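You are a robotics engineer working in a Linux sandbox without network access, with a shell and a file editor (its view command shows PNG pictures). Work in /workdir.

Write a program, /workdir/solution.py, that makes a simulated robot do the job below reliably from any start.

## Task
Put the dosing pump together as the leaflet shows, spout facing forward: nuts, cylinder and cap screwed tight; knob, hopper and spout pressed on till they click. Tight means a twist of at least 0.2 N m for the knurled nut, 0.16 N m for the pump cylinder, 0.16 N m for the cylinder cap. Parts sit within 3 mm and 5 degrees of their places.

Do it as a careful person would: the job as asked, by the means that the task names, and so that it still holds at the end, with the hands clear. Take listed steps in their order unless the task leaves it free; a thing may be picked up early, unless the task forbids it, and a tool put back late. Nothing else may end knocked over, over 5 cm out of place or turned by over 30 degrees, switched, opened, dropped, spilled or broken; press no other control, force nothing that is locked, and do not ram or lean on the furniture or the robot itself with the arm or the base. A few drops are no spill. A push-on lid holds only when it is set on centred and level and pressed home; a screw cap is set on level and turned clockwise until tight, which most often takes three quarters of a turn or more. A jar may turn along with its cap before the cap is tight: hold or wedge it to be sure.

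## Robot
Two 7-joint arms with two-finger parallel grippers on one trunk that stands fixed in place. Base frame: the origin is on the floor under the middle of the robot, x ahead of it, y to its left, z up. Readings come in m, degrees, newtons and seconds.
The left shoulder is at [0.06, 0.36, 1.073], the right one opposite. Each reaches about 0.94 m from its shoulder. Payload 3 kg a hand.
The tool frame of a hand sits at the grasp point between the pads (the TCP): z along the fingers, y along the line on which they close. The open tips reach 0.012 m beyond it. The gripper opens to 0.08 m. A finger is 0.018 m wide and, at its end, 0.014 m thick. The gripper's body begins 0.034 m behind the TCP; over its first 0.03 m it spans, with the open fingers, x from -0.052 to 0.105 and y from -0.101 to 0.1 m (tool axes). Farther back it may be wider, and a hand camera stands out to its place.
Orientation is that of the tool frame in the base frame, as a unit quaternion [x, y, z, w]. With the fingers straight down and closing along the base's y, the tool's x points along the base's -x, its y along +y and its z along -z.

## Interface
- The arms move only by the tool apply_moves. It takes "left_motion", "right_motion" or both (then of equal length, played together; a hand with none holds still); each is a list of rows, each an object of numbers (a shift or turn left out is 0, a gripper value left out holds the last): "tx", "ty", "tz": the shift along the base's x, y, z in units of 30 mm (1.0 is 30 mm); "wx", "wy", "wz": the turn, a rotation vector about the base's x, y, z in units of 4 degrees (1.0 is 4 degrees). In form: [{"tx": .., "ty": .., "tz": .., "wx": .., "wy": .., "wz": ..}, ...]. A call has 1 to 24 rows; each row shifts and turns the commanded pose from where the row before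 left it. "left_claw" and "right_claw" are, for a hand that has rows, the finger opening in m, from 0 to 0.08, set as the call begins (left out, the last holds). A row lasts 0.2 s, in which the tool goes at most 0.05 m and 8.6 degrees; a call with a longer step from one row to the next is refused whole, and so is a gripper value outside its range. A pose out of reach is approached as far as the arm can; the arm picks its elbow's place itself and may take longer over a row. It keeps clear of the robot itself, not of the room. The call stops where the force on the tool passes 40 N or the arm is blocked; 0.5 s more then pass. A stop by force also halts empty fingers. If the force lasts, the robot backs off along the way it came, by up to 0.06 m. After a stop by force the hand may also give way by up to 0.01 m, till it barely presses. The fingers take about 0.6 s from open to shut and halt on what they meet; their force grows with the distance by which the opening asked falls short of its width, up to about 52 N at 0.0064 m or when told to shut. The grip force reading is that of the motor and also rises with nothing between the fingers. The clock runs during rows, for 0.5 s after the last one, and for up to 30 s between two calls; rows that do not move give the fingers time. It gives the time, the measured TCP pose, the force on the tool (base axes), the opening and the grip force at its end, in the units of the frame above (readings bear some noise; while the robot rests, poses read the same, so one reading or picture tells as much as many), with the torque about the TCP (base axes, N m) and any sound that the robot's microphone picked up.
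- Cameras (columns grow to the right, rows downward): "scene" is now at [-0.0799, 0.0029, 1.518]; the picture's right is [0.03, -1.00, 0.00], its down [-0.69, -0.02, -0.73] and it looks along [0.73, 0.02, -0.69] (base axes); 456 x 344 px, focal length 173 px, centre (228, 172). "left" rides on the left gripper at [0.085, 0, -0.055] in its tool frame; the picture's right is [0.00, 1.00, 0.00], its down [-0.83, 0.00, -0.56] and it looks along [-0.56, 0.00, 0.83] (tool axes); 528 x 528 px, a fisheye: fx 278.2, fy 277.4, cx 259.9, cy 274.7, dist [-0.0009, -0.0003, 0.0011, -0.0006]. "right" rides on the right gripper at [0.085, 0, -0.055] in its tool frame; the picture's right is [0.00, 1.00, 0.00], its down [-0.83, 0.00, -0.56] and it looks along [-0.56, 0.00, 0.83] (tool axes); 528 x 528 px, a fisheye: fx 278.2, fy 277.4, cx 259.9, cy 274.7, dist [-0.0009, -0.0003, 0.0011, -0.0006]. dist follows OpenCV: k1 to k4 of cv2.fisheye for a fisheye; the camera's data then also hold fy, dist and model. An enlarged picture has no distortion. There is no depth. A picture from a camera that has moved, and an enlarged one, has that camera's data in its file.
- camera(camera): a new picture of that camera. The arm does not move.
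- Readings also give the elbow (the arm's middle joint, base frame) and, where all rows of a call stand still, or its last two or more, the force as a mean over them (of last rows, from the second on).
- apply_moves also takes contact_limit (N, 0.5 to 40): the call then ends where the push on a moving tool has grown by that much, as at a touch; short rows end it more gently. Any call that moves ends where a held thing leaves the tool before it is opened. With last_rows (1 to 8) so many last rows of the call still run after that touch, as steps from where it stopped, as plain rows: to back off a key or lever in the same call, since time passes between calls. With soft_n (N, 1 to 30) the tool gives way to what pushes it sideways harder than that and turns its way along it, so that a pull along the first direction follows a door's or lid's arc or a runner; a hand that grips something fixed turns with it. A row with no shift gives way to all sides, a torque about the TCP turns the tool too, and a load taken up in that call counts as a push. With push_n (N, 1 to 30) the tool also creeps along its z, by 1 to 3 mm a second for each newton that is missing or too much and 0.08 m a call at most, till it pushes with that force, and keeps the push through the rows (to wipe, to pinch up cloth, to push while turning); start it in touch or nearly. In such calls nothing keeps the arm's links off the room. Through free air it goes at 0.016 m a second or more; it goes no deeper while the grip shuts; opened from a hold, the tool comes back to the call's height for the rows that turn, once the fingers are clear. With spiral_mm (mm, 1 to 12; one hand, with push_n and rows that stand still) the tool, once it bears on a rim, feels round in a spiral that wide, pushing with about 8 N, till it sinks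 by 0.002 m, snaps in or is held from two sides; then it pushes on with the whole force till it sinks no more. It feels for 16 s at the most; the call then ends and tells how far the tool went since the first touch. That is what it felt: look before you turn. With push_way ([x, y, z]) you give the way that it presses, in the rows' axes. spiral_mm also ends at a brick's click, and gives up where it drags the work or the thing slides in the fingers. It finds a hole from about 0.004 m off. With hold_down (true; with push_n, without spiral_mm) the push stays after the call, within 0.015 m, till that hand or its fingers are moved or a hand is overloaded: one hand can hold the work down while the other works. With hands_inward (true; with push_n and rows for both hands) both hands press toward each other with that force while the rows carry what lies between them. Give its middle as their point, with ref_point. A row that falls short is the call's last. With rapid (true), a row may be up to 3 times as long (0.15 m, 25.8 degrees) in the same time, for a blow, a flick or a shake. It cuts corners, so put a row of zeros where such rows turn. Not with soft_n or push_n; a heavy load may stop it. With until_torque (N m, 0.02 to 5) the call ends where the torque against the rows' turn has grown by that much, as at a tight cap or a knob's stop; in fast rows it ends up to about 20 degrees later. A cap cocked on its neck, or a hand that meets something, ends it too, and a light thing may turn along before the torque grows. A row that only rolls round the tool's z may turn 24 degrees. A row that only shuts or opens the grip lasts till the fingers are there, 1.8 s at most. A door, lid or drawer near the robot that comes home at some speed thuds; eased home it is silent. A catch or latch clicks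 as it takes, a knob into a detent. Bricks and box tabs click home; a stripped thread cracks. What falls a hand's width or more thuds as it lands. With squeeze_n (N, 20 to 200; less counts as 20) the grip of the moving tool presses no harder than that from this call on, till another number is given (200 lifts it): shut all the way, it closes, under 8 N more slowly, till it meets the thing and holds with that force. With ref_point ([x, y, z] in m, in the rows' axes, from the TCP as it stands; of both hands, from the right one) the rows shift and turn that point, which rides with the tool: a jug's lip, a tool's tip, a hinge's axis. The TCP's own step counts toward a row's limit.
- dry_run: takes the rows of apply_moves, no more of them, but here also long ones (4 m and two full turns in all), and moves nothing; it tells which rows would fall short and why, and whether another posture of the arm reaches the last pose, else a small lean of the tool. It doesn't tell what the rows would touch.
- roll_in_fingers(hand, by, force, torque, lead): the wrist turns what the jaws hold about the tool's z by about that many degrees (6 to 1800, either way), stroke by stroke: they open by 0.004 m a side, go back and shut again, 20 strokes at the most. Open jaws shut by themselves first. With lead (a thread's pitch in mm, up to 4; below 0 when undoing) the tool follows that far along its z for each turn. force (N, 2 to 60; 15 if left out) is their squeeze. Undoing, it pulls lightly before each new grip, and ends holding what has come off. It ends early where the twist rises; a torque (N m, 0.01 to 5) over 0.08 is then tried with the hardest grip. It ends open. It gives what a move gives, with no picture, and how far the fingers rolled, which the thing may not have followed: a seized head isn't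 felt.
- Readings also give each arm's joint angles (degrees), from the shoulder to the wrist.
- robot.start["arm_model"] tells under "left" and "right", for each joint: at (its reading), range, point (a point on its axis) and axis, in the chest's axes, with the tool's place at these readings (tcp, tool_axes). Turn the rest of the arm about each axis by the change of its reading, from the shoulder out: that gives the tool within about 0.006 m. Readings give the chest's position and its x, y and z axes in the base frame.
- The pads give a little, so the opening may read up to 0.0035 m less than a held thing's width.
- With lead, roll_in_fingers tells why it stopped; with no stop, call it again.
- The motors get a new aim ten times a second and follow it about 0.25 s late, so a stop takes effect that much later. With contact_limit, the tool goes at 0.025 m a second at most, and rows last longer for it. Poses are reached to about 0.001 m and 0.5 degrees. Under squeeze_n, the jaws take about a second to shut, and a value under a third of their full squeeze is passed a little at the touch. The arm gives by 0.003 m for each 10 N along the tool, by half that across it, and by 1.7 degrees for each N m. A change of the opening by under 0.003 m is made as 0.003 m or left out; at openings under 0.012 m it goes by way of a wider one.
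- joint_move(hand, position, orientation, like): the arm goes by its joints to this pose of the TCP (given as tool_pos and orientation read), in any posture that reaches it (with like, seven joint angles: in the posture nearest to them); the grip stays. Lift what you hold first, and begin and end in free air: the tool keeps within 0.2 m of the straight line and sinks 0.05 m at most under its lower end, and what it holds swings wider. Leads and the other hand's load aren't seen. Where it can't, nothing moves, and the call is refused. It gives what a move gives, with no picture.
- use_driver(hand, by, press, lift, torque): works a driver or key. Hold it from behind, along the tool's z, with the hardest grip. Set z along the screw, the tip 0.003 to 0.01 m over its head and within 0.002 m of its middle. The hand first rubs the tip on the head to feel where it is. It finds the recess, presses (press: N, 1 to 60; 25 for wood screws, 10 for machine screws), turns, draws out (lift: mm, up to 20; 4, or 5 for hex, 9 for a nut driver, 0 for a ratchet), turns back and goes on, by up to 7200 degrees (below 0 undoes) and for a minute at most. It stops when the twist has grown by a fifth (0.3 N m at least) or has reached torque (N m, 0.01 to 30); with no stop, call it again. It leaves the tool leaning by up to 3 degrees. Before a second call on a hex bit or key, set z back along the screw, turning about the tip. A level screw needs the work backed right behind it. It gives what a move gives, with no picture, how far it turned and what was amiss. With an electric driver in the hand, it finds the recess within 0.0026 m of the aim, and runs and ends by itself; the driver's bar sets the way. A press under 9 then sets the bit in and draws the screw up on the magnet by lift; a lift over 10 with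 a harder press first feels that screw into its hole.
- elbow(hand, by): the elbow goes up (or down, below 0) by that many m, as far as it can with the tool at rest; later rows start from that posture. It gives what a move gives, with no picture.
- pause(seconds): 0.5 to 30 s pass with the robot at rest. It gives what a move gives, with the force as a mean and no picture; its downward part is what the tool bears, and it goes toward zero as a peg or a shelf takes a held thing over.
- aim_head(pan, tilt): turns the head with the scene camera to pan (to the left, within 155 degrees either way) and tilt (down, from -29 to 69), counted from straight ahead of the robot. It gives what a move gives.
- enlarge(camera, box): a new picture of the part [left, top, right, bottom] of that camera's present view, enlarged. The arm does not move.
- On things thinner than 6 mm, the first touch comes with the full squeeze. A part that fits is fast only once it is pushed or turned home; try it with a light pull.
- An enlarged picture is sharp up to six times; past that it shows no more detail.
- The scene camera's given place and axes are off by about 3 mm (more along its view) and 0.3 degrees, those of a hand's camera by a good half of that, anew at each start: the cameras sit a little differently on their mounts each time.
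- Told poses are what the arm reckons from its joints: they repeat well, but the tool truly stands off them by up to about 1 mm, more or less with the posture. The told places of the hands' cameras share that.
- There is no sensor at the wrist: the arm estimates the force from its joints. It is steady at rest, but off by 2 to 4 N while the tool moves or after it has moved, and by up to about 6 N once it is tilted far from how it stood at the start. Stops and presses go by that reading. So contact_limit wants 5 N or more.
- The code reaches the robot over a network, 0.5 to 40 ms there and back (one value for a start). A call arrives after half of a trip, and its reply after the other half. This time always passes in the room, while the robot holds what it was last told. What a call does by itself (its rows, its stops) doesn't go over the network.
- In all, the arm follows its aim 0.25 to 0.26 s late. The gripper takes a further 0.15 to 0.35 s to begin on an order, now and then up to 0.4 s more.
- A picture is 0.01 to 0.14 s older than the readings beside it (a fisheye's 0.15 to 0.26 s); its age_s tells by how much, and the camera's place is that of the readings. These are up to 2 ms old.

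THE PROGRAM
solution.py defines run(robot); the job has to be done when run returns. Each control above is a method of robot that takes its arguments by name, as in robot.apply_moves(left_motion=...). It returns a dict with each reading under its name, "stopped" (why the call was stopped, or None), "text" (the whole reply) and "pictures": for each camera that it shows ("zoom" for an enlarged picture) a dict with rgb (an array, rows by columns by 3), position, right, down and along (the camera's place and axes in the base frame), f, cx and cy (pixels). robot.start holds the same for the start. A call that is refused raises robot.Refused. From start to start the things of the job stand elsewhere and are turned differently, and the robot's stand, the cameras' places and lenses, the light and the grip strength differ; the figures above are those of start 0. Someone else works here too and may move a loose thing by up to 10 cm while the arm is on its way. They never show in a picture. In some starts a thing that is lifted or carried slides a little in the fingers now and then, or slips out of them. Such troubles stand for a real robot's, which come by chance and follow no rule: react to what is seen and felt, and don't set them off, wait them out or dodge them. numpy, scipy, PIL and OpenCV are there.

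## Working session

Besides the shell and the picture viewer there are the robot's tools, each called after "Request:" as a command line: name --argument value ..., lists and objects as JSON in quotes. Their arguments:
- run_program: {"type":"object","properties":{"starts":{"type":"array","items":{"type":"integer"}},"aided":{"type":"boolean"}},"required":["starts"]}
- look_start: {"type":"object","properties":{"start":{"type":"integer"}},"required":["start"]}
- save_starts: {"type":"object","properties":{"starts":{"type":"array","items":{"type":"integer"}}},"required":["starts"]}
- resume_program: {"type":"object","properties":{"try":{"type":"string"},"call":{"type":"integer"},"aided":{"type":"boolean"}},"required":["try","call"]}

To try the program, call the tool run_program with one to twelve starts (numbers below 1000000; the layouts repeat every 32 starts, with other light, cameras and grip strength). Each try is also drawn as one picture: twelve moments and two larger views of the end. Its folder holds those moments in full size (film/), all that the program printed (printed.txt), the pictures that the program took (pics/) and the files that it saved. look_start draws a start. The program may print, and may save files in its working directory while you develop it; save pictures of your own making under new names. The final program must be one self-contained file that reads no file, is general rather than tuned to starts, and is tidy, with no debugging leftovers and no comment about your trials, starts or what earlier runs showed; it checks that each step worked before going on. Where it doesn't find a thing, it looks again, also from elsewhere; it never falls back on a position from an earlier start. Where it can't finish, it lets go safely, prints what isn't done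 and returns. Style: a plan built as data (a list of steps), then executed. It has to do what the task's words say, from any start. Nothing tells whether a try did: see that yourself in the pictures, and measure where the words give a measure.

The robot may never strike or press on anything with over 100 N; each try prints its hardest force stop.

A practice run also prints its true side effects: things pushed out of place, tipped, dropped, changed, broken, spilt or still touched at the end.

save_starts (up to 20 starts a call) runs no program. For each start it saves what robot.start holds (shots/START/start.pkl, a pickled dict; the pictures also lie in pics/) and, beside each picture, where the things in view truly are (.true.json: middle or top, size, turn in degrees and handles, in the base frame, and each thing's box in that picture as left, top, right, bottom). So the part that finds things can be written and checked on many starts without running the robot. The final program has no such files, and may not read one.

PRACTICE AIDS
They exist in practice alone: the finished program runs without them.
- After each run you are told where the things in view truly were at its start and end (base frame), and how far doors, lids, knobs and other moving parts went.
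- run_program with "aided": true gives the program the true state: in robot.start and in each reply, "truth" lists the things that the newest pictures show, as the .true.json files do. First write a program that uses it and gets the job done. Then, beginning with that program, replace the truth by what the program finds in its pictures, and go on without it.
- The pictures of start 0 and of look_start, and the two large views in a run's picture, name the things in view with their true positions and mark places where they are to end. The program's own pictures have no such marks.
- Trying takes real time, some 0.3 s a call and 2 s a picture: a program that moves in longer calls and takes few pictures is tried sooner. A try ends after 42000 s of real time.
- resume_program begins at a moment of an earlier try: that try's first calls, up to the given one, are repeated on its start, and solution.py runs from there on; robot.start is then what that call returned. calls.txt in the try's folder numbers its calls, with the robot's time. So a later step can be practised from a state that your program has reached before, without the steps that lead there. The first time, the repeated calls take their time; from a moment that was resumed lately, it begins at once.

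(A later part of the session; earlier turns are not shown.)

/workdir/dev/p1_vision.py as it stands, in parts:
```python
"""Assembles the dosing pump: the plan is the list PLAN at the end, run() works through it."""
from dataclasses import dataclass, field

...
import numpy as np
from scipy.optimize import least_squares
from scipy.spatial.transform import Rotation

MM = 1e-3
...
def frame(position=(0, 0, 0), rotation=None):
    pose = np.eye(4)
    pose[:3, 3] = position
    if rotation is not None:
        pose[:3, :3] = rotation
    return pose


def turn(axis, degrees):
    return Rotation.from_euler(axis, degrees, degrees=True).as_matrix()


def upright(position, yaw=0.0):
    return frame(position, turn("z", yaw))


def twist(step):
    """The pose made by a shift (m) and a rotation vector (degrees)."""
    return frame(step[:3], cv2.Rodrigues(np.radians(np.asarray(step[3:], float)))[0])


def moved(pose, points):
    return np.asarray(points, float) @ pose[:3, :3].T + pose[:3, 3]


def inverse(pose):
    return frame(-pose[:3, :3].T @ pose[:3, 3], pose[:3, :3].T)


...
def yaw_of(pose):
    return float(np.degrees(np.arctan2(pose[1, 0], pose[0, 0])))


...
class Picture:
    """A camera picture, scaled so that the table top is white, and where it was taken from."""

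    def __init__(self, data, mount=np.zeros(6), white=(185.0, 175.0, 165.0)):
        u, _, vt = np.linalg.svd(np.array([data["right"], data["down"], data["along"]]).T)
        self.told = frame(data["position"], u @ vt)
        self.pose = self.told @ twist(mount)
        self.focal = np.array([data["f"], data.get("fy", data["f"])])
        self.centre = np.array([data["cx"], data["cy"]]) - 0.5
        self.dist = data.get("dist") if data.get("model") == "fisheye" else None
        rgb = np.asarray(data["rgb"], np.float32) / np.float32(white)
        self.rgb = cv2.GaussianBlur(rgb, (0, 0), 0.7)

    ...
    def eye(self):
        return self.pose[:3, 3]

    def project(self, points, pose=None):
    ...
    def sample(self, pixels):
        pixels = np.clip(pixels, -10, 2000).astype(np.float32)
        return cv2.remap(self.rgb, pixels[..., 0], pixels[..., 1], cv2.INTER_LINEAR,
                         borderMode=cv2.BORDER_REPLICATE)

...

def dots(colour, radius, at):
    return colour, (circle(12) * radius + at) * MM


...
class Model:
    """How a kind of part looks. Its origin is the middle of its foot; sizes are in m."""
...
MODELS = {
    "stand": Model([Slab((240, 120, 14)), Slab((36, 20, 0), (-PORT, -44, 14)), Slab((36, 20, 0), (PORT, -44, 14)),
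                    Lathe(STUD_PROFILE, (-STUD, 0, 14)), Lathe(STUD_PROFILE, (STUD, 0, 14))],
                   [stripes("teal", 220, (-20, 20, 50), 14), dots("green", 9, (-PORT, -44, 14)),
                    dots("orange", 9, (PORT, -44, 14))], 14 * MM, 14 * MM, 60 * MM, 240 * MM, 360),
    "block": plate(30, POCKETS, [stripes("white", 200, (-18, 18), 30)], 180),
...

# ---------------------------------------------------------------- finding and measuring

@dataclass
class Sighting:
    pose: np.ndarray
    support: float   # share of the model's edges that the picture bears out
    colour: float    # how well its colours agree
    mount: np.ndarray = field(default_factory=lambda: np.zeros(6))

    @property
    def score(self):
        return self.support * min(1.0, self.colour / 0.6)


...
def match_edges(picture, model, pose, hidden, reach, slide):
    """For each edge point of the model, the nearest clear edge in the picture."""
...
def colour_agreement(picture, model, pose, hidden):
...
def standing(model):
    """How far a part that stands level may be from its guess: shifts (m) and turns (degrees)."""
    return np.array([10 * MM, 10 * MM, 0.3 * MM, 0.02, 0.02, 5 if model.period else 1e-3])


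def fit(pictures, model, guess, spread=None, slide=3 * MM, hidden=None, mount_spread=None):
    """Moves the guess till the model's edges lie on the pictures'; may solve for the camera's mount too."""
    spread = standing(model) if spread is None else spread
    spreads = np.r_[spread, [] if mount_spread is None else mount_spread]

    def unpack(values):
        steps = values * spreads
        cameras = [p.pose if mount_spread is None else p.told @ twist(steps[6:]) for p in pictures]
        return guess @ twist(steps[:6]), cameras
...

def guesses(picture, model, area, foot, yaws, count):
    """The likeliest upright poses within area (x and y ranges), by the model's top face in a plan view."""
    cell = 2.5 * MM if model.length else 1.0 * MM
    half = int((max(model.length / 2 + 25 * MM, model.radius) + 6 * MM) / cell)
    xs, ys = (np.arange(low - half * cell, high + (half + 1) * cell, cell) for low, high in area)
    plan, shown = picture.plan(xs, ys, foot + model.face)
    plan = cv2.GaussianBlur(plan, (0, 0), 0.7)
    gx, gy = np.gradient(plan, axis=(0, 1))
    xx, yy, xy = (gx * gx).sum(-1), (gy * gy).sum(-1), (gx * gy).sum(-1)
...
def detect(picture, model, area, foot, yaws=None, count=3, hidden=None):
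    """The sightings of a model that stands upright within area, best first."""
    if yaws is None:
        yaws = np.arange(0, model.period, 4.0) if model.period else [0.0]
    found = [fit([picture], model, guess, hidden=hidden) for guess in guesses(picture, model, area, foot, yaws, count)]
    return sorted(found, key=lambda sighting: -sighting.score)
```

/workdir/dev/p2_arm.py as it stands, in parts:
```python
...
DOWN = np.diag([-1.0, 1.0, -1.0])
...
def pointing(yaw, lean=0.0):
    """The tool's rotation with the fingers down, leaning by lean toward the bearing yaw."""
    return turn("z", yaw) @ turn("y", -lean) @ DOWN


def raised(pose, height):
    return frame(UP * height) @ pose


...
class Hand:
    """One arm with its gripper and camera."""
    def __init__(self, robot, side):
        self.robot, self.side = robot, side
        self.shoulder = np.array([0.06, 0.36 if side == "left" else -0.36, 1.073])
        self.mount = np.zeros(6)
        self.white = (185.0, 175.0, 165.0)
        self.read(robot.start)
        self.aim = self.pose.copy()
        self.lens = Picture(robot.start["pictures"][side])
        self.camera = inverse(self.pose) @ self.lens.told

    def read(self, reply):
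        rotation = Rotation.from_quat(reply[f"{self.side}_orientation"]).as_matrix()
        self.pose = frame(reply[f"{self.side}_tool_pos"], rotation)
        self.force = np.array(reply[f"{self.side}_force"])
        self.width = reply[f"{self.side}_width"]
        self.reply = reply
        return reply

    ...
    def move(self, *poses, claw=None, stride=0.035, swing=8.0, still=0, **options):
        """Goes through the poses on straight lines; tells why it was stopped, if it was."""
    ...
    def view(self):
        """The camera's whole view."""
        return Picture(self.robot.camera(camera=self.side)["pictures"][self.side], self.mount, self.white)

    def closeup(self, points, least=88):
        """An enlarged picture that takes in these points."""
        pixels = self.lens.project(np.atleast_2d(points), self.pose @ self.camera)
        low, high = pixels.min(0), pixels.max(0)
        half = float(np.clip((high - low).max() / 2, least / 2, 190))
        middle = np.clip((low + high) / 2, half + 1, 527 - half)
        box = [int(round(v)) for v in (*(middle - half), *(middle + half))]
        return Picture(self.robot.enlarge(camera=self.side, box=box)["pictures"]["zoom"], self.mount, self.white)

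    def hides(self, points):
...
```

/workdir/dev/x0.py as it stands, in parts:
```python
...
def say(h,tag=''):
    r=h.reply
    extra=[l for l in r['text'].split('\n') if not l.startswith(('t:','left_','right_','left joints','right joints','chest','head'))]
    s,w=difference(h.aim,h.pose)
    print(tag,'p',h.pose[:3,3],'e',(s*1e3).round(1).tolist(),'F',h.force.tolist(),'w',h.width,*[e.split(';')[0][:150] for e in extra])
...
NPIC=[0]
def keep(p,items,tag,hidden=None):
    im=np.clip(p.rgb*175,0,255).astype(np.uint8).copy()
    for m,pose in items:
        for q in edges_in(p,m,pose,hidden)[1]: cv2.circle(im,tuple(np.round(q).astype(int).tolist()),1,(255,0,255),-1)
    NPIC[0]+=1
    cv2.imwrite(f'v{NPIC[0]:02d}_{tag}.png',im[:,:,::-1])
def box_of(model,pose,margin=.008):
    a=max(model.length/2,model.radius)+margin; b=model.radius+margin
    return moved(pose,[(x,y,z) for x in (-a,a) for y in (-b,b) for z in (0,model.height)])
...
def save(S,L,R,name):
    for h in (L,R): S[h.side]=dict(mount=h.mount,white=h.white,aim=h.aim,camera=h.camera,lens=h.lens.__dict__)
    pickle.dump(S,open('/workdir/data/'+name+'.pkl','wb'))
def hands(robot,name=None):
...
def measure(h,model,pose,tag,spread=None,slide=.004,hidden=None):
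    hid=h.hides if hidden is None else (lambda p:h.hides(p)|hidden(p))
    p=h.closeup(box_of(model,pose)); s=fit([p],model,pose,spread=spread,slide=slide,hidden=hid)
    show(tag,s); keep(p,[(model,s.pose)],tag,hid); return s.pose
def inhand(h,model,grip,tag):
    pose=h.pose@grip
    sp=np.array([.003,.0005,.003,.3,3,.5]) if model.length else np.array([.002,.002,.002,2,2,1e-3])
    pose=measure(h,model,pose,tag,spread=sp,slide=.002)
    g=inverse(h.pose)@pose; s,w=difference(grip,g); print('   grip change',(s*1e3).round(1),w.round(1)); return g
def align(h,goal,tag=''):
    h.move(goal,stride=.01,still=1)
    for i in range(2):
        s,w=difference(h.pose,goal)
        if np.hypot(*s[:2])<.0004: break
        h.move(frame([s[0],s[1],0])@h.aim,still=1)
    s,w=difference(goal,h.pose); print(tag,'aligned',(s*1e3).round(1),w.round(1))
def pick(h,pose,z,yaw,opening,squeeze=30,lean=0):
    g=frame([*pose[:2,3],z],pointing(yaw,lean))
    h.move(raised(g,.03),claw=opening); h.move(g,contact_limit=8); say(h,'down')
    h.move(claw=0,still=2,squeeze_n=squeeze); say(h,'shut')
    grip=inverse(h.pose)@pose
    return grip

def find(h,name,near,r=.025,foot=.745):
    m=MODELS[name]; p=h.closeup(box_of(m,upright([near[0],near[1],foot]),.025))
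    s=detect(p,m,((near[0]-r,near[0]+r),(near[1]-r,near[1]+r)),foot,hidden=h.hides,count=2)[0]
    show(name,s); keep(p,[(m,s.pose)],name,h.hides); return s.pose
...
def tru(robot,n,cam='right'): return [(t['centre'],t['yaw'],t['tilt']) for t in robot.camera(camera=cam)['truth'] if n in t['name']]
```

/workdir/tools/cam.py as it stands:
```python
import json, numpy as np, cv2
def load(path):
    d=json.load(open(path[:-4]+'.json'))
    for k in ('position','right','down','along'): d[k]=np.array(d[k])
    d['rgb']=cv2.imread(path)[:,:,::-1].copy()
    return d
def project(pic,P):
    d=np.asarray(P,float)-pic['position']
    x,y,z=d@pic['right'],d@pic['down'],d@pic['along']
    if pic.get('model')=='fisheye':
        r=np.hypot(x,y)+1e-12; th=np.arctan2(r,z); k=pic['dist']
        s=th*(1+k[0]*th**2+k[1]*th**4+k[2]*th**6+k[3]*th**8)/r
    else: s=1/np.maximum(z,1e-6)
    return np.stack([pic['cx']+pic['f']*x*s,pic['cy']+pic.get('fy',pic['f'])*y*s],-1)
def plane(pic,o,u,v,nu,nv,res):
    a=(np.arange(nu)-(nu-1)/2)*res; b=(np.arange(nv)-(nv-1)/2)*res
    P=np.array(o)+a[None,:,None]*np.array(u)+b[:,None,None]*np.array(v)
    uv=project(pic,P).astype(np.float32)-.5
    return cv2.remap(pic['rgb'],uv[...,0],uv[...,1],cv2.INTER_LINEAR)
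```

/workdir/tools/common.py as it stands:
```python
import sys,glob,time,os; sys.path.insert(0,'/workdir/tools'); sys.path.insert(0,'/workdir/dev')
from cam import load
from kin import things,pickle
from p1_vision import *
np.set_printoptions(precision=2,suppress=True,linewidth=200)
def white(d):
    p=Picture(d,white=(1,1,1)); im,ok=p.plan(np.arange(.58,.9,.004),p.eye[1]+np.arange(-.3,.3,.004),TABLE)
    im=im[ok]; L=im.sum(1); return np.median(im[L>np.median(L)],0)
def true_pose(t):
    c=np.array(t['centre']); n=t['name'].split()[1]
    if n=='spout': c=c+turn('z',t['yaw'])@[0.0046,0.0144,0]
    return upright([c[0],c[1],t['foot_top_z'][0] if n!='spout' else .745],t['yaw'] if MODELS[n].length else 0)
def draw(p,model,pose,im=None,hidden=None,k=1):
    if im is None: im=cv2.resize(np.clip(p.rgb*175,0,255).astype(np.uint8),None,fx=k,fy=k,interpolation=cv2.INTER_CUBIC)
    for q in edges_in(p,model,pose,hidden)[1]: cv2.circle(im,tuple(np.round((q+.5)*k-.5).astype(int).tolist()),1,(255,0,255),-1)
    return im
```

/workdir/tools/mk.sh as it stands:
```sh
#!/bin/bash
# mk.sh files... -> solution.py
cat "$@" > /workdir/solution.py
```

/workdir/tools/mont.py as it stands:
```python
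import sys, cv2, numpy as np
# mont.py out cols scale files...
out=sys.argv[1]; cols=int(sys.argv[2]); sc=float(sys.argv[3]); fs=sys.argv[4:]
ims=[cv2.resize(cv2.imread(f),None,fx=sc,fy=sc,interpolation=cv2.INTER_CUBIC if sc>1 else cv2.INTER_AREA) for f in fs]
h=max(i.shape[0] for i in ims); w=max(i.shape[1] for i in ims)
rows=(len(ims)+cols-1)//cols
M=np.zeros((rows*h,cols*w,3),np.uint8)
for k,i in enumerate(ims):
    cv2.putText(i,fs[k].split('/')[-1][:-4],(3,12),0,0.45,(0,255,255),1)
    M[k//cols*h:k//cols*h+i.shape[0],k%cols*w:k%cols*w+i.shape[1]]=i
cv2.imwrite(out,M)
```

```bash
cd /workdir
mkdir -p data/r016 data/r021 data/r022 && cp runs/016_start0/pics/* data/r016/ && cp runs/021_start0/pics/*zoom* data/r021/ && cp runs/022_start0/pics/*zoom* data/r022/; python3 - <<'E'
import sys; sys.path.insert(0,'/workdir/tools')
from common import *
S=pickle.load(open('/workdir/data/s3.pkl','rb'))
fs=sorted(glob.glob('/workdir/data/r016/*zoom.png'))
print([f[-12:-9] for f in fs])
b=S['blockR']
for f in fs[3:9]:
    d=load(f); 
    for mount in (S['right']['mount'],):
        p=Picture(d,mount,S['right']['white'])
        s=fit([p],MODELS['block'],b,spread=np.array([.005,.005,.005,1,1,2]))
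        print(f[-12:],d['position'],s.pose[:3,3]*1000,'%.2f'%yaw_of(s.pose),np.degrees(s.pose[:2,2]),'%.2f'%s.support)
E
```

```text
['040', '048', '057', '063', '066', '068', '071', '073', '076', '078', '084', '085', '091', '094', '100', '101', '109', '111', '117', '123', '125', '131', '137']
063_zoom.png [0.58 0.13 0.98] [617.68  59.04 754.34] 93.11 [ 0.2  -0.13] 0.90
066_zoom.png [0.54 0.03 0.98] [617.9  58.9 753.9] 92.97 [-0.19  0.09] 0.89
068_zoom.png [ 0.62 -0.03  0.99] [617.84  59.01 754.2 ] 92.98 [-0.2   0.34] 0.89
071_zoom.png [0.7  0.06 0.98] [617.75  58.94 753.68] 92.98 [-0.08  0.07] 0.89
073_zoom.png [ 0.62 -0.03  0.92] [617.82  58.78 753.85] 93.10 [-0.23  0.27] 0.89
076_zoom.png [0.58 0.13 0.92] [617.67  58.87 754.19] 93.10 [ 0.13 -0.08] 0.90
```

```bash
cd /workdir && cat >> tools/common.py <<'E'
exec(open('/workdir/dev/p2_arm.py').read())
E
python3 - <<'E'
import sys; sys.path.insert(0,'/workdir/tools')
from common import *
S=pickle.load(open('/workdir/data/s3.pkl','rb'))
b=S['blockR']
out=[]
for f,w in (('data/r016/085_zoom.png',.0231),('data/r016/091_zoom.png',0),('data/r016/101_zoom.png',0),('data/r016/109_zoom.png',0)):
    pass
import json
for f in sorted(glob.glob('data/r016/*zoom.png'))[9:]:
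    d=load(f); print(f[-12:],d['position'],d['right'],'%.0f %.0f %.0f'%(d['f'],d['cx'],d['cy']))
for side,f in (('right','data/r016/085_zoom.png'),('right','data/r016/073_zoom.png'),('left','data/r016/057_zoom.png')):
    d=load(f); p=Picture(d,S[side]['mount'],S[side]['white'])
    tool=p.told@inverse(S[side]['camera'])
    xs=np.arange(-.02,.02,.0001)*2; ys=np.arange(-.06,.06,.0001)
    g=np.stack(np.broadcast_arrays(.009,ys[None,:],np.arange(.02,-.012,-.0001)[:,None]),-1)
    im=np.clip(p.sample(p.project(moved(tool,g)))*175,0,255).astype(np.uint8)
    cv2.line(im,(600,0),(600,320),(255,0,0))
    for y in (-40,40,-11.5,11.5,-35,35): cv2.line(im,(int(600+y*10),0),(int(600+y*10),320),(0,255,0))
    out.append(im)
cv2.imwrite('/tmp/m.png',np.vstack(out)[:,:,::-1])
print(S['right']['camera'],S['left']['camera'])
E
```

```text
078_zoom.png [ 0.63 -0.2   0.91] [-0.  1. -0.] 1029 272 388
084_zoom.png [0.54 0.01 0.91] [-0.  1. -0.] 989 280 -48
085_zoom.png [0.54 0.01 0.91] [-0.  1. -0.] 159 186 341
091_zoom.png [0.54 0.   0.91] [-0.  1.  0.] 1634 263 231
094_zoom.png [ 0.64 -0.28  0.91] [-0.  1.  0.] 1030 276 384
100_zoom.png [0.53 0.11 0.91] [-0.01  1.    0.  ] 978 278 -51
101_zoom.png [0.53 0.11 0.91] [-0.01  1.    0.  ] 164 351 351
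109_zoom.png [0.53 0.11 0.9 ] [-0.01  1.    0.01] 1634 269 231
111_zoom.png [ 0.56 -0.21  0.91] [-0.01  1.    0.  ] 1223 277 423
117_zoom.png [0.54 0.01 0.91] [-0.  1.  0.] 1286 289 -164
123_zoom.png [0.54 0.01 0.91] [-0.01  1.    0.  ] 1632 300 287
125_zoom.png [ 0.57 -0.29  0.91] [-0.01  1.    0.  ] 1224 282 422
131_zoom.png [0.53 0.12 0.91] [-0.  1.  0.] 1281 292 -169
137_zoom.png [0.53 0.11 0.91] [-0.  1.  0.] 1634 282 280
[[ 0.   -0.83 -0.56  0.08]
 [ 1.    0.   -0.    0.  ]
 [ 0.   -0.56  0.83 -0.05]
 [ 0.    0.    0.    1.  ]] [[-0.   -0.83 -0.56  0.09]
 [ 1.    0.   -0.    0.  ]
 [ 0.   -0.56  0.83 -0.05]
 [ 0.    0.    0.    1.  ]]
```

View /tmp/m.png

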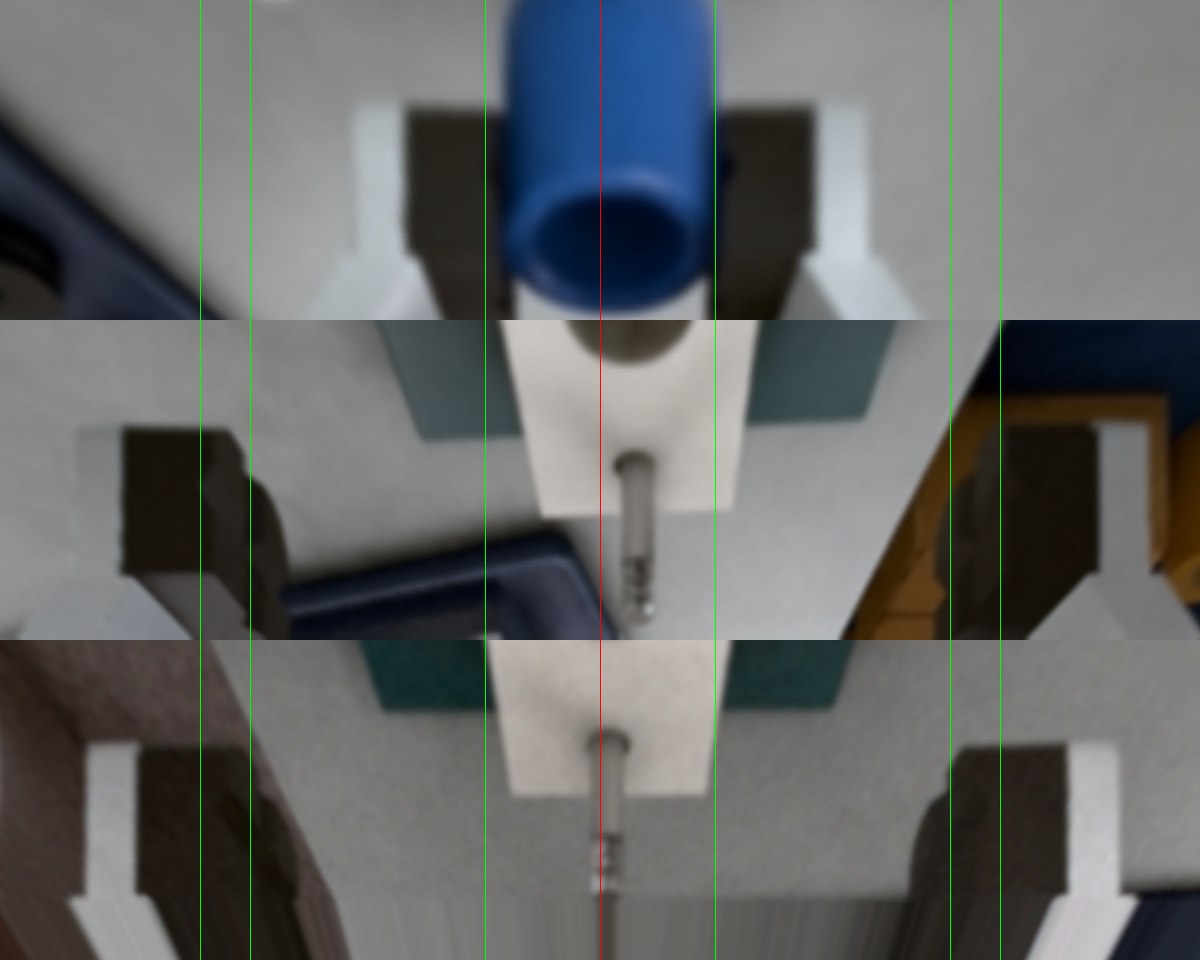

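```bash
cd /workdir && python3 - <<'E'
s=open('dev/p1_vision.py').read()
s=s.replace('''def dots(colour, radius, at):''','''class Lines:
    """Straight marks, each given by its two ends."""

    def __init__(self, ends):
        self.ends = np.array(ends, float) * MM

    def contains(self, points):
        return np.zeros(points.shape[:-1], bool)

    def edges(self, eye):
        start, run = self.ends[:, None, 0], self.ends[:, None, 1] - self.ends[:, None, 0]
        points = start + run * np.linspace(0.1, 0.9, 8)[None, :, None]
        ways = np.broadcast_to(run / np.linalg.norm(run, axis=-1, keepdims=True), points.shape)
        return points.reshape(-1, 3), ways.reshape(-1, 3)


def dots(colour, radius, at):''')
open('dev/p1_vision.py','w').write(s)
E
cat > /tmp/t.py <<'E'
import sys; sys.path.insert(0,'/workdir/tools')
from common import *
def fingertips(width,a=8.95,b=13.9,tip=9.6,knee=-5.4):
    h=width/2/MM
    marks=[[(9,s*(h+y0),z0),(9,s*(h+y1),z1)] for s in (-1,1) for y0,z0,y1,z1 in ((a,knee,a,tip),(1,tip,a,tip),(1,knee,a,knee))]
    return Model([Lines(marks)],[],0,0,0)
res=[]
for i in range(32):
    st=pickle.load(open(f'shots/{i}/start.pkl','rb'))
    for side in ('left','right'):
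        p=Picture(st['pictures'][side]); tool=frame(st[side+'_tool_pos'],Rotation.from_quat(st[side+'_orientation']).as_matrix())
        s=fit([p],fingertips(st[side+'_width']),tool,spread=np.array([2*MM]*3+[.05]*3),slide=.003)
        d=(inverse(tool)@s.pose)[:3,3]*1e3; c=(inverse(tool)@p.told)[:3,3]*1e3-[85,0,-55]
        res.append(np.r_[d,c,s.support])
res=np.array(res); print(res[:10]); print(res.mean(0),res.std(0),(res[:,:3]-res[:,3:6]).std(0),res[:,6].min())
E
python3 /tmp/t.py
```

```text
[[-1.44 -0.15 -0.39  0.1   0.5   0.3   0.72]
 [-0.26  0.47  0.88 -0.21  1.    0.33  0.73]
 [ 1.68 -1.36 -4.18  0.1  -0.84 -0.1   0.85]
 [ 3.38 -2.01 -3.76 -0.61 -1.24  0.23  0.82]
 [-1.47  2.65 -1.32  0.2   0.33  0.2   0.78]
 [ 1.6  -0.15  1.52  0.81  0.89  0.2   0.71]
 [ 2.57 -0.56 -2.6   0.1   0.33  0.1   0.81]
 [-0.55  3.71 -1.59  0.4   0.93  0.4   0.82]
 [ 2.15 -0.33  0.23  0.71 -0.    0.37  0.82]
 [ 0.12 -1.31 -0.54  1.1  -0.4   0.5   0.82]]
[ 0.42 -0.41 -0.81  0.04 -0.28  0.18  0.81] [1.54 1.49 1.59 0.68 0.62 0.16 0.08] [1.41 1.26 1.58] 0.5280298894318728
```

```bash
cd /workdir && python3 - <<'E'
s=open('dev/p1_vision.py').read()
s=s.replace('''    def __init__(self, data, mount=np.zeros(6), white=(185.0, 175.0, 165.0)):
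        u, _, vt = np.linalg.svd(np.array([data["right"], data["down"], data["along"]]).T)
        self.told = frame(data["position"], u @ vt)
        self.pose = self.told @ twist(mount)
''','''    def __init__(self, data, pose=None, white=(185.0, 175.0, 165.0)):
        u, _, vt = np.linalg.svd(np.array([data["right"], data["down"], data["along"]]).T)
        self.pose = frame(data["position"], u @ vt) if pose is None else pose
''')
s=s.replace('''    mount: np.ndarray = field(default_factory=lambda: np.zeros(6))
''','')
s=s.replace("from dataclasses import dataclass, field","from dataclasses import dataclass")
a=s.index('def fit('); b=s.index('def guesses(')
s=s[:a]+'''def fit(picture, model, guess, spread=None, slide=3 * MM, hidden=None):
    """Moves the guess till the model's edges lie on the picture's; spread tells how far it may be off."""
    spread = standing(model) if spread is None else np.asarray(spread, float)
    values = np.zeros(6)
    for index, reach in enumerate(np.array([1.5, 1.5, 1.0, 0.6, 0.4]) * MM):
        match = match_edges(picture, model, guess @ twist(values * spread), hidden, reach, slide if index == 0 else 0)
        if match is None:
            return Sighting(guess, 0.0, 0.0)
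        points, pixels, normals, scale, weight = match
        grain = np.maximum(0.3 * MM, 0.6 / scale)

        def misses(trial):
            return ((picture.project(moved(guess @ twist(trial * spread), points)) - pixels) * normals).sum(1) / scale

        miss, trust = misses(values), weight
        slopes = np.stack([misses(values + step) - miss for step in 1e-3 * np.eye(6)], 1) / 1e-3
        for _ in range(4):
            weighted = slopes.T * trust / grain ** 2
            values = values - np.linalg.solve(weighted @ slopes + np.eye(6), weighted @ miss + values)
            miss = misses(values)
            trust = weight / (1 + (miss / np.maximum(0.4 * reach, 0.6 * grain)) ** 2) ** 2
    pose = guess @ twist(values * spread)
    support = float((weight * np.exp(-0.5 * (miss / grain) ** 2)).mean())
    return Sighting(pose, support, colour_agreement(picture, model, pose, hidden))


'''+s[b:]
s=s.replace("fit([picture], model, guess, hidden=hidden)","fit(picture, model, guess, hidden=hidden)")
s=s.replace("from scipy.optimize import least_squares\n","")
s=s.replace('''

# ---------------------------------------------------------------- finding and measuring
''','''

def fingertips(width):
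    """The outlines of the two pads as the hand's camera sees them, in the tool's frame."""
    outline = [((8.95, -5.4), (8.95, 9.6)), ((1, 9.6), (8.95, 9.6)), ((1, -5.4), (8.95, -5.4))]
    marks = [[(9, side * (width / 2 / MM + y), z) for y, z in ends] for side in (-1, 1) for ends in outline]
    return Model([Lines(marks)], [], 0.0, 0.0, 0.0)


# ---------------------------------------------------------------- finding and measuring
''')
open('dev/p1_vision.py','w').write(s)
s=open('dev/p2_arm.py').read()
s=s.replace("        self.mount = np.zeros(6)\n","").replace("self.lens.told","self.lens.pose")
s=s.replace('''        return Picture(self.robot.camera(camera=self.side)["pictures"][self.side], self.mount, self.white)''','''        data = self.read(self.robot.camera(camera=self.side))["pictures"][self.side]
        return Picture(data, self.pose @ self.camera, self.white)''')
s=s.replace('''        return Picture(self.robot.enlarge(camera=self.side, box=box)["pictures"]["zoom"], self.mount, self.white)
''','''        data = self.read(self.robot.enlarge(camera=self.side, box=box))["pictures"]["zoom"]
        return Picture(data, self.pose @ self.camera, self.white)

    def calibrate(self):
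        """Finds how the camera sits on the hand from where it shows the open fingertips."""
        picture = self.closeup(moved(self.pose, [(0.009, y, z) for y in (-0.06, 0.06) for z in (-0.01, 0.015)]))
        seen = fit(picture, fingertips(self.width), self.pose, [3 * MM] * 3 + [0.15] * 3, slide=6 * MM)
        self.camera = inverse(seen.pose) @ picture.pose
        return seen
''')
open('dev/p2_arm.py','w').write(s)
s=open('dev/x0.py').read()
s=s.replace("s=fit([p],model,pose","s=fit(p,model,pose").replace("dict(mount=h.mount,white","dict(white")
s=s.replace("""    for m,pose in items:
        for q""","""    pickle.dump(dict(pose=p.pose,focal=p.focal,centre=p.centre,dist=p.dist,rgb=p.rgb.astype(np.float16),items=[x[1] for x in items],hand=getattr(hidden,'state',None)),open(f'v{NPIC[0]+1:02d}_{tag}.pkl','wb'))
    for m,pose in items:
        for q""")
s=s.replace("""    p=h.closeup(box_of(model,pose)); s=""","""    hid=(lambda f:lambda p:f(p))(hid); hid.state=(h.pose,h.width)
    p=h.closeup(box_of(model,pose)); s=""")
s=s.replace("np.array([.002,.002,.002,2,2,1e-3])","np.array([.002,.0005,.002,.3,1.5,1e-3])")
open('dev/x0.py','w').write(s)
E
cat > dev/x10.py <<'E'
def cam_c(h):
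    d=h.reply['pictures']; d=d[list(d)[0]]
    print(' c',((inverse(h.pose)@frame(d['position']))[:3,3]*1e3-[85,0,-55]).round(1),'yaw %.0f'%yaw_of(h.pose@frame(rotation=DOWN)),h.pose[:3,3])
def spin(h,deg,step=24,**k):
    n=int(np.ceil(abs(deg)/step)); t0=h.reply['t']
    rows=[{}]+[{'wz':-deg/n/4}]*n
    r=h.read(h.robot.apply_moves(**{h.side+'_motion':rows},**k))
    h.aim=h.pose.copy() if r['stopped'] else frame(h.aim[:3,3],turn('z',-deg)@h.aim[:3,:3])
    print('spin',deg,'dt %.1f'%(r['t']-t0),h.pose[:3,3],'q7',r[h.side+'_joint angles'][6],'F',h.force,'T',r[h.side+'_wrist_torque'],'w',h.width,(r['stopped'] or '')[:90])
def run(robot):
    S,L,R=hands(robot,'s7'); c=S['cover']
    R.move(raised(R.aim,.03),frame([.62,.0,.96],pointing(0)),claw=.08,still=1)
    old=R.camera.copy(); s=R.calibrate(); print('cal',s.support,(R.camera-old)[:3,3]*1e3); cam_c(R)
    c=measure(R,MODELS['cover'],c,'cov',spread=np.array([.003,.003,.003,.3,.3,1])); cam_c(R)
    cyl=measure(R,MODELS['cylinder'],upright((c@frame([0,0,.010]))[:3,3]),'cyl',spread=np.array([.001,.001,.003,.1,.1,.001]))
    m=MODELS['piston']; near=(.851,-.261)
    R.move(frame([near[0]-.03,near[1],.93],pointing(0)),still=1,claw=.035)
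    p=find(R,'piston',near); cam_c(R)
    grip=pick(R,p,.835,0,.035)
    goal=upright([*cyl[:2,3],.873])
    R.move(raised(R.aim,.15),raised(goal,.015)@inverse(grip),still=1)
    grip=inhand(R,m,grip,'held'); cam_c(R)
    cyl=measure(R,MODELS['cylinder'],cyl,'cyl'); goal=upright([*cyl[:2,3],.873])
    align(R,raised(goal,.003)@inverse(grip))
    R.move(raised(R.aim,-.074),contact_limit=10,stride=.005); say(R,'enter'); print((R.pose@grip)[:3,3],tru(robot,'piston'))
    R.move(claw=.03,still=1); R.move(raised(R.aim,.06),still=1); print(tru(robot,'piston'))
    m=MODELS['cap']; near=(.775,-.194)
    R.move(frame([near[0],near[1],.96],pointing(0)),frame([near[0],near[1],.86],pointing(0)),still=1,claw=.06)
    p=find(R,'cap',near)
    grip=pick(R,p,.765,0,.06)
    goal=upright([*cyl[:2,3],.873])
    R.move(raised(R.aim,.17),raised(goal,.055)@inverse(grip),still=1)
    grip=inhand(R,m,grip,'held')
    cyl=measure(R,MODELS['cylinder'],cyl,'cyl'); goal=upright([*cyl[:2,3],.873])
    align(R,raised(goal,.045)@inverse(grip))
    R.move(raised(R.aim,-.062),contact_limit=8,stride=.005); say(R,'enter'); print((R.pose@grip)[:3,3],tru(robot,'cap'))
    spin(R,120); print(tru(robot,'cap'))
    keep(R.view(),[],'capon')
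    save(S,L,R,'s8')
E
tools/mk.sh dev/p1_vision.py dev/p2_arm.py dev/x0.py dev/x10.py; python3 -c "import ast;ast.parse(open('solution.py').read())"; sed -i 's/fit(\[p\]/fit(p/; s/p.told/p.pose/' /tmp/t.py; time python3 /tmp/t.py | tail -1
```

```text
[ 0.38 -0.38 -0.78  0.04 -0.28  0.18  0.81] [1.5  1.48 1.55 0.68 0.62 0.16 0.08] [1.34 1.26 1.55] 0.5400998383562802
real	0m1.151s
user	0m1.084s
sys	0m0.176s
```

Request:
resume_program --try "022_start0" --call 255 --aided true

```text
start 0: the program crashed; ended at 777 s after 3 calls; force stops 0; side effects: none; picture: runs/023_start0/film.png
truly, at the start (base frame, m): pump stand middle [0.694, 0.069, 0.78], turned 60.0 degrees; valve block middle [0.712, 0.459, 0.76], turned 16.0 degrees; pump gasket middle [0.734, 0.382, 0.758], turned 16.0 degrees; valve cover middle [0.757, 0.304, 0.755], turned 16.0 degrees; valve seat middle [0.71, -0.204, 0.757], turned -82.0 degrees; valve ball middle [0.645, -0.212, 0.753], turned -82.0 degrees; valve seat middle [0.72, -0.279, 0.757], turned -82.0 degrees; valve ball middle [0.655, -0.288, 0.753], turned -82.0 degrees; pump piston middle [0.851, -0.261, 0.795], turned -82.0 degrees; knurled nut middle [0.665, -0.363, 0.754], turned -82.0 degrees; knurled nut middle [0.73, -0.354, 0.754], turned -82.0 degrees; pump cylinder middle [0.841, -0.186, 0.783], turned -82.0 degrees; cylinder cap middle [0.775, -0.195, 0.753], turned -82.0 degrees; piston knob middle [0.785, -0.27, 0.756], turned -82.0 degrees; pump hopper middle [0.861, -0.337, 0.791], turned -82.0 degrees; pump spout middle [0.793, -0.361, 0.767], turned 8.0 degrees
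truly, at the end (base frame, m): pump stand middle [0.616, 0.059, 0.78], turned 93.0 degrees; valve block middle [0.617, 0.059, 0.769], turned -87.0 degrees; pump gasket middle [0.617, 0.059, 0.785], turned -87.0 degrees; valve cover middle [0.617, 0.06, 0.797], turned 93.0 degrees; valve ball middle [0.619, 0.004, 0.78], turned -83.0 degrees; pump piston middle [0.851, -0.261, 0.795], turned -83.0 degrees; knurled nut middle [0.621, -0.034, 0.816], turned -97.0 degrees; knurled nut middle [0.612, 0.152, 0.816], turned -86.0 degrees; pump cylinder middle [0.617, 0.06, 0.835], turned -78.0 degrees; cylinder cap middle [0.775, -0.194, 0.753], turned -82.0 degrees; piston knob middle [0.785, -0.27, 0.756], turned -82.0 degrees; pump hopper middle [0.861, -0.336, 0.791], turned -83.0 degrees; pump spout middle [0.792, -0.36, 0.767], turned 8.0 degrees; first dosing pump tray middle [0.734, 0.382, 0.748], turned -74.0 degrees; second dosing pump tray middle [0.753, -0.274, 0.747], turned -83.0 degrees; gift box middle [0.59, 0.79, 0.885], turned 0.0 degrees
Traceback (most recent call last):
  File "solution.py", line 711, in run
    old=R.camera.copy(); s=R.calibrate(); print('cal',s.support,(R.camera-old)[:3,3]*1e3); cam_c(R)
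                           ~~~~~~~~~~~^^
  File "solution.py", line 592, in calibrate
    picture = self.closeup(moved(self.pose, [(0.009, y, z) for y in (-0.06, 0.06) for z in (-0.01, 0.015)]))
  File "solution.py", line 587, in closeup
    data = self.read(self.robot.enlarge(camera=self.side, box=box))["pictures"]["zoom"]
           ~~~~~~~~~^^^^^^^^^^^^^^^^^^^^^^^^^^^^^^^^^^^^^^^^^^^^^^^
  File "solution.py", line 545, in read
    rotation = Rotation.from_quat(reply[f"{self.side}_orientation"]).as_matrix()
                                  ~~~~~^^^^^^^^^^^^^^^^^^^^^^^^^^^^
KeyError: 'right_orientation'
```

```bash
cd /workdir; head -12 runs/023_start0/printed.txt | cut -c1-250
```

```text
Traceback (most recent call last):
  File "solution.py", line 711, in run
    old=R.camera.copy(); s=R.calibrate(); print('cal',s.support,(R.camera-old)[:3,3]*1e3); cam_c(R)
                           ~~~~~~~~~~~^^
  File "solution.py", line 592, in calibrate
    picture = self.closeup(moved(self.pose, [(0.009, y, z) for y in (-0.06, 0.06) for z in (-0.01, 0.015)]))
  File "solution.py", line 587, in closeup
    data = self.read(self.robot.enlarge(camera=self.side, box=box))["pictures"]["zoom"]
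```

```bash
cd /workdir && python3 - <<'E'
s=open('dev/p2_arm.py').read()
s=s.replace('data = self.read(self.robot.camera(camera=self.side))["pictures"][self.side]','data = self.last_picture = self.robot.camera(camera=self.side)["pictures"][self.side]')
s=s.replace('data = self.read(self.robot.enlarge(camera=self.side, box=box))["pictures"]["zoom"]','data = self.last_picture = self.robot.enlarge(camera=self.side, box=box)["pictures"]["zoom"]')
open('dev/p2_arm.py','w').write(s)
s=open('dev/x10.py').read()
s=s.replace("d=h.reply['pictures']; d=d[list(d)[0]]","d=h.last_picture")
open('dev/x10.py','w').write(s)
E
tools/mk.sh dev/p1_vision.py dev/p2_arm.py dev/x0.py dev/x10.py; python3 -m pyflakes solution.py 2>&1 | head
```

```text
python3.13: No module named pyflakes
```

Request:
resume_program --try "022_start0" --call 255 --aided true

```text
start 0: the program ran to its end; ended at 818 s after 36 calls; force stops 0; side effects: pump cap is still touched; picture: runs/024_start0/film.png
truly, at the start (base frame, m): pump stand middle [0.694, 0.069, 0.78], turned 60.0 degrees; valve block middle [0.712, 0.459, 0.76], turned 16.0 degrees; pump gasket middle [0.734, 0.382, 0.758], turned 16.0 degrees; valve cover middle [0.757, 0.304, 0.755], turned 16.0 degrees; valve seat middle [0.71, -0.204, 0.757], turned -82.0 degrees; valve ball middle [0.645, -0.212, 0.753], turned -82.0 degrees; valve seat middle [0.72, -0.279, 0.757], turned -82.0 degrees; valve ball middle [0.655, -0.288, 0.753], turned -82.0 degrees; pump piston middle [0.851, -0.261, 0.795], turned -82.0 degrees; knurled nut middle [0.665, -0.363, 0.754], turned -82.0 degrees; knurled nut middle [0.73, -0.354, 0.754], turned -82.0 degrees; pump cylinder middle [0.841, -0.186, 0.783], turned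 -82.0 degrees; cylinder cap middle [0.775, -0.195, 0.753], turned -82.0 degrees; piston knob middle [0.785, -0.27, 0.756], turned -82.0 degrees; pump hopper middle [0.861, -0.337, 0.791], turned -82.0 degrees; pump spout middle [0.793, -0.361, 0.767], turned 8.0 degrees
truly, at the end (base frame, m): pump stand middle [0.616, 0.059, 0.78], turned 93.0 degrees; valve block middle [0.617, 0.059, 0.769], turned -87.0 degrees; pump gasket middle [0.617, 0.059, 0.785], turned -87.0 degrees; valve cover middle [0.617, 0.06, 0.797], turned 93.0 degrees; valve ball middle [0.615, 0.114, 0.78], turned -82.0 degrees; pump piston middle [0.616, 0.06, 0.862], turned -83.0 degrees; knurled nut middle [0.621, -0.034, 0.816], turned -97.0 degrees; knurled nut middle [0.612, 0.152, 0.816], turned -86.0 degrees; pump cylinder middle [0.617, 0.06, 0.835], turned -78.0 degrees; cylinder cap middle [0.615, 0.058, 0.902], turned 172.0 degrees; piston knob middle [0.785, -0.27, 0.756], turned -82.0 degrees; pump hopper middle [0.861, -0.336, 0.791], turned -83.0 degrees; pump spout middle [0.792, -0.36, 0.767], turned 8.0 degrees; first dosing pump tray middle [0.734, 0.382, 0.748], turned -74.0 degrees; second dosing pump tray middle [0.753, -0.274, 0.747], turned -83.0 degrees; gift box middle [0.59, 0.79, 0.885], turned 0.0 degrees
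cal 0.7208281828923598 [ 0.3518 -0.5507 -0.9442]
 c [-0.3  1.2  0.6] yaw -0 [0.6201 0.0003 0.9598]
cov at [0.6159 0.0595 0.7875] yaw 92.82 tilt 0.52 sup 0.56 col 0.90
 c [-0.2  1.2  0.6] yaw -0 [0.6201 0.0003 0.9598]
cyl at [0.6175 0.0602 0.7937] yaw 0.00 tilt 0.03 sup 0.59 col 0.99
piston at [ 0.8514 -0.2603  0.7449] yaw -0.00 tilt 0.00 sup 0.71 col 1.00
 c [0.1 1.5 0.1] yaw 0 [ 0.8212 -0.2609  0.9295]
down p [ 0.8519 -0.2598  0.8347] e [0.5, 0.5, -0.3] F [0.7, 2.6, -0.4] w 0.035
shut p [ 0.8519 -0.2598  0.8346] e [0.5, 0.5, -0.4] F [0.4, 2.6, -0.5] w 0.0093
held at [0.6179 0.0613 0.8874] yaw -0.00 tilt 0.37 sup 0.77 col 1.00
   grip change [-0.3 -0.2  0.3] [ 0.3  0.3 -0. ]
 c [-0.1  1.3  0.2] yaw 0 [0.6181 0.062  0.9774]
cyl at [0.6175 0.0606 0.7939] yaw 0.00 tilt 0.03 sup 0.60 col 0.61
 aligned [ 0.1 -0.3 -0.5] [-0.3  0.3  0. ]
enter p [0.6183 0.0609 0.9013] e [0.0, 0.0, 0.0] F [0.4, 0.4, 0.8] w 0.0093 stopped in row 15 (right hand): the force on the tool changed by as much as was asked
[0.6183 0.0602 0.8113] [([0.617, 0.06, 0.862], -82.0, 1), ([0.785, -0.27, 0.756], -82.0, 0)]
[([0.616, 0.059, 0.862], -82.0, 0), ([0.785, -0.27, 0.756], -82.0, 0)]
cap at [ 0.7742 -0.1936  0.7451] yaw -0.00 tilt 0.00 sup 0.84 col 0.77
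down p [ 0.7735 -0.1941  0.7656] e [-0.7, -0.5, 0.6] F [-0.7, 2.3, 2.2] w 0.0603
shut p [ 0.7736 -0.1942  0.7657] e [-0.6, -0.6, 0.7] F [-0.7, 2.3, 2.2] w 0.0409
held at [0.6177 0.0598 0.9291] yaw -0.12 tilt 0.76 sup 0.85 col 1.00
   grip change [-1.4 -0.6 -0.4] [-0.  -0.7  0. ]
cyl at [0.6178 0.0602 0.794 ] yaw 0.00 tilt 0.02 sup 0.60 col 0.91
 aligned [-0.4  0.   0.6] [ 0.4 -0.1 -0.1]
enter p [0.6162 0.0609 0.914 ] e [0.0, 0.0, 0.0] F [-0.3, 1.4, -0.2] w 0.0396 stopped in row 8 (right hand): the force on the tool changed by as much as was asked
[0.618  0.0609 0.8938] [([0.618, 0.06, 0.901], -72.0, 5)]
spin 120 dt 3.3 [0.6161 0.0607 0.9143] q7 118.6 F [-0.5  1.3 -1.9] T [-0.12, -0.41, -0.05] w 0.0396 
[([0.615, 0.058, 0.902], 172.0, 5)]
```

```bash
cd /workdir; ls runs | tail -2; head -14 runs/$(ls runs | tail -1)/printed.txt | cut -c1-250
```

```text
023_start0
024_start0
cal 0.7208281828923598 [ 0.3518 -0.5507 -0.9442]
 c [-0.3  1.2  0.6] yaw -0 [0.6201 0.0003 0.9598]
cov at [0.6159 0.0595 0.7875] yaw 92.82 tilt 0.52 sup 0.56 col 0.90
 c [-0.2  1.2  0.6] yaw -0 [0.6201 0.0003 0.9598]
cyl at [0.6175 0.0602 0.7937] yaw 0.00 tilt 0.03 sup 0.59 col 0.99
piston at [ 0.8514 -0.2603  0.7449] yaw -0.00 tilt 0.00 sup 0.71 col 1.00
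 c [0.1 1.5 0.1] yaw 0 [ 0.8212 -0.2609  0.9295]
down p [ 0.8519 -0.2598  0.8347] e [0.5, 0.5, -0.3] F [0.7, 2.6, -0.4] w 0.035
shut p [ 0.8519 -0.2598  0.8346] e [0.5, 0.5, -0.4] F [0.4, 2.6, -0.5] w 0.0093
held at [0.6179 0.0613 0.8874] yaw -0.00 tilt 0.37 sup 0.77 col 1.00
   grip change [-0.3 -0.2  0.3] [ 0.3  0.3 -0. ]
 c [-0.1  1.3  0.2] yaw 0 [0.6181 0.062  0.9774]
cyl at [0.6175 0.0606 0.7939] yaw 0.00 tilt 0.03 sup 0.60 col 0.61
 aligned [ 0.1 -0.3 -0.5] [-0.3  0.3  0. ]
```

```bash
cd /workdir && mkdir -p data/r024 && cp runs/024_start0/v* data/r024/; ls data/r024/*.png | tr '\n' ' '; python3 tools/mont.py /tmp/m.png 3 0.8 data/r024/v02*.png data/r024/v04*.png data/r024/v05*.png data/r024/v07*.png data/r024/v08*.png data/r024/v09*.png; sed -n '270,291p' runs/024_start0/calls.txt | tr '\n' ';'
```

```text
data/r024/v01_cov.png data/r024/v02_cyl.png data/r024/v03_piston.png data/r024/v04_held.png data/r024/v05_cyl.png data/r024/v06_cap.png data/r024/v07_held.png data/r024/v08_cyl.png data/r024/v09_capon.png 270 791.8 s apply_moves;271 792.7 s apply_moves;272 796.4 s apply_moves;273 796.5 s camera;274 797.6 s apply_moves;275 798.7 s apply_moves;276 798.7 s camera;277 801.9 s apply_moves;278 801.9 s enlarge;279 803.0 s apply_moves;280 804.8 s apply_moves;281 806.7 s apply_moves;282 810.2 s apply_moves;283 810.2 s enlarge;284 810.3 s enlarge;285 811.5 s apply_moves;286 812.4 s apply_moves;287 814.5 s apply_moves;288 814.5 s camera;289 817.8 s apply_moves;290 817.9 s camera;291 817.9 s camera;
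```

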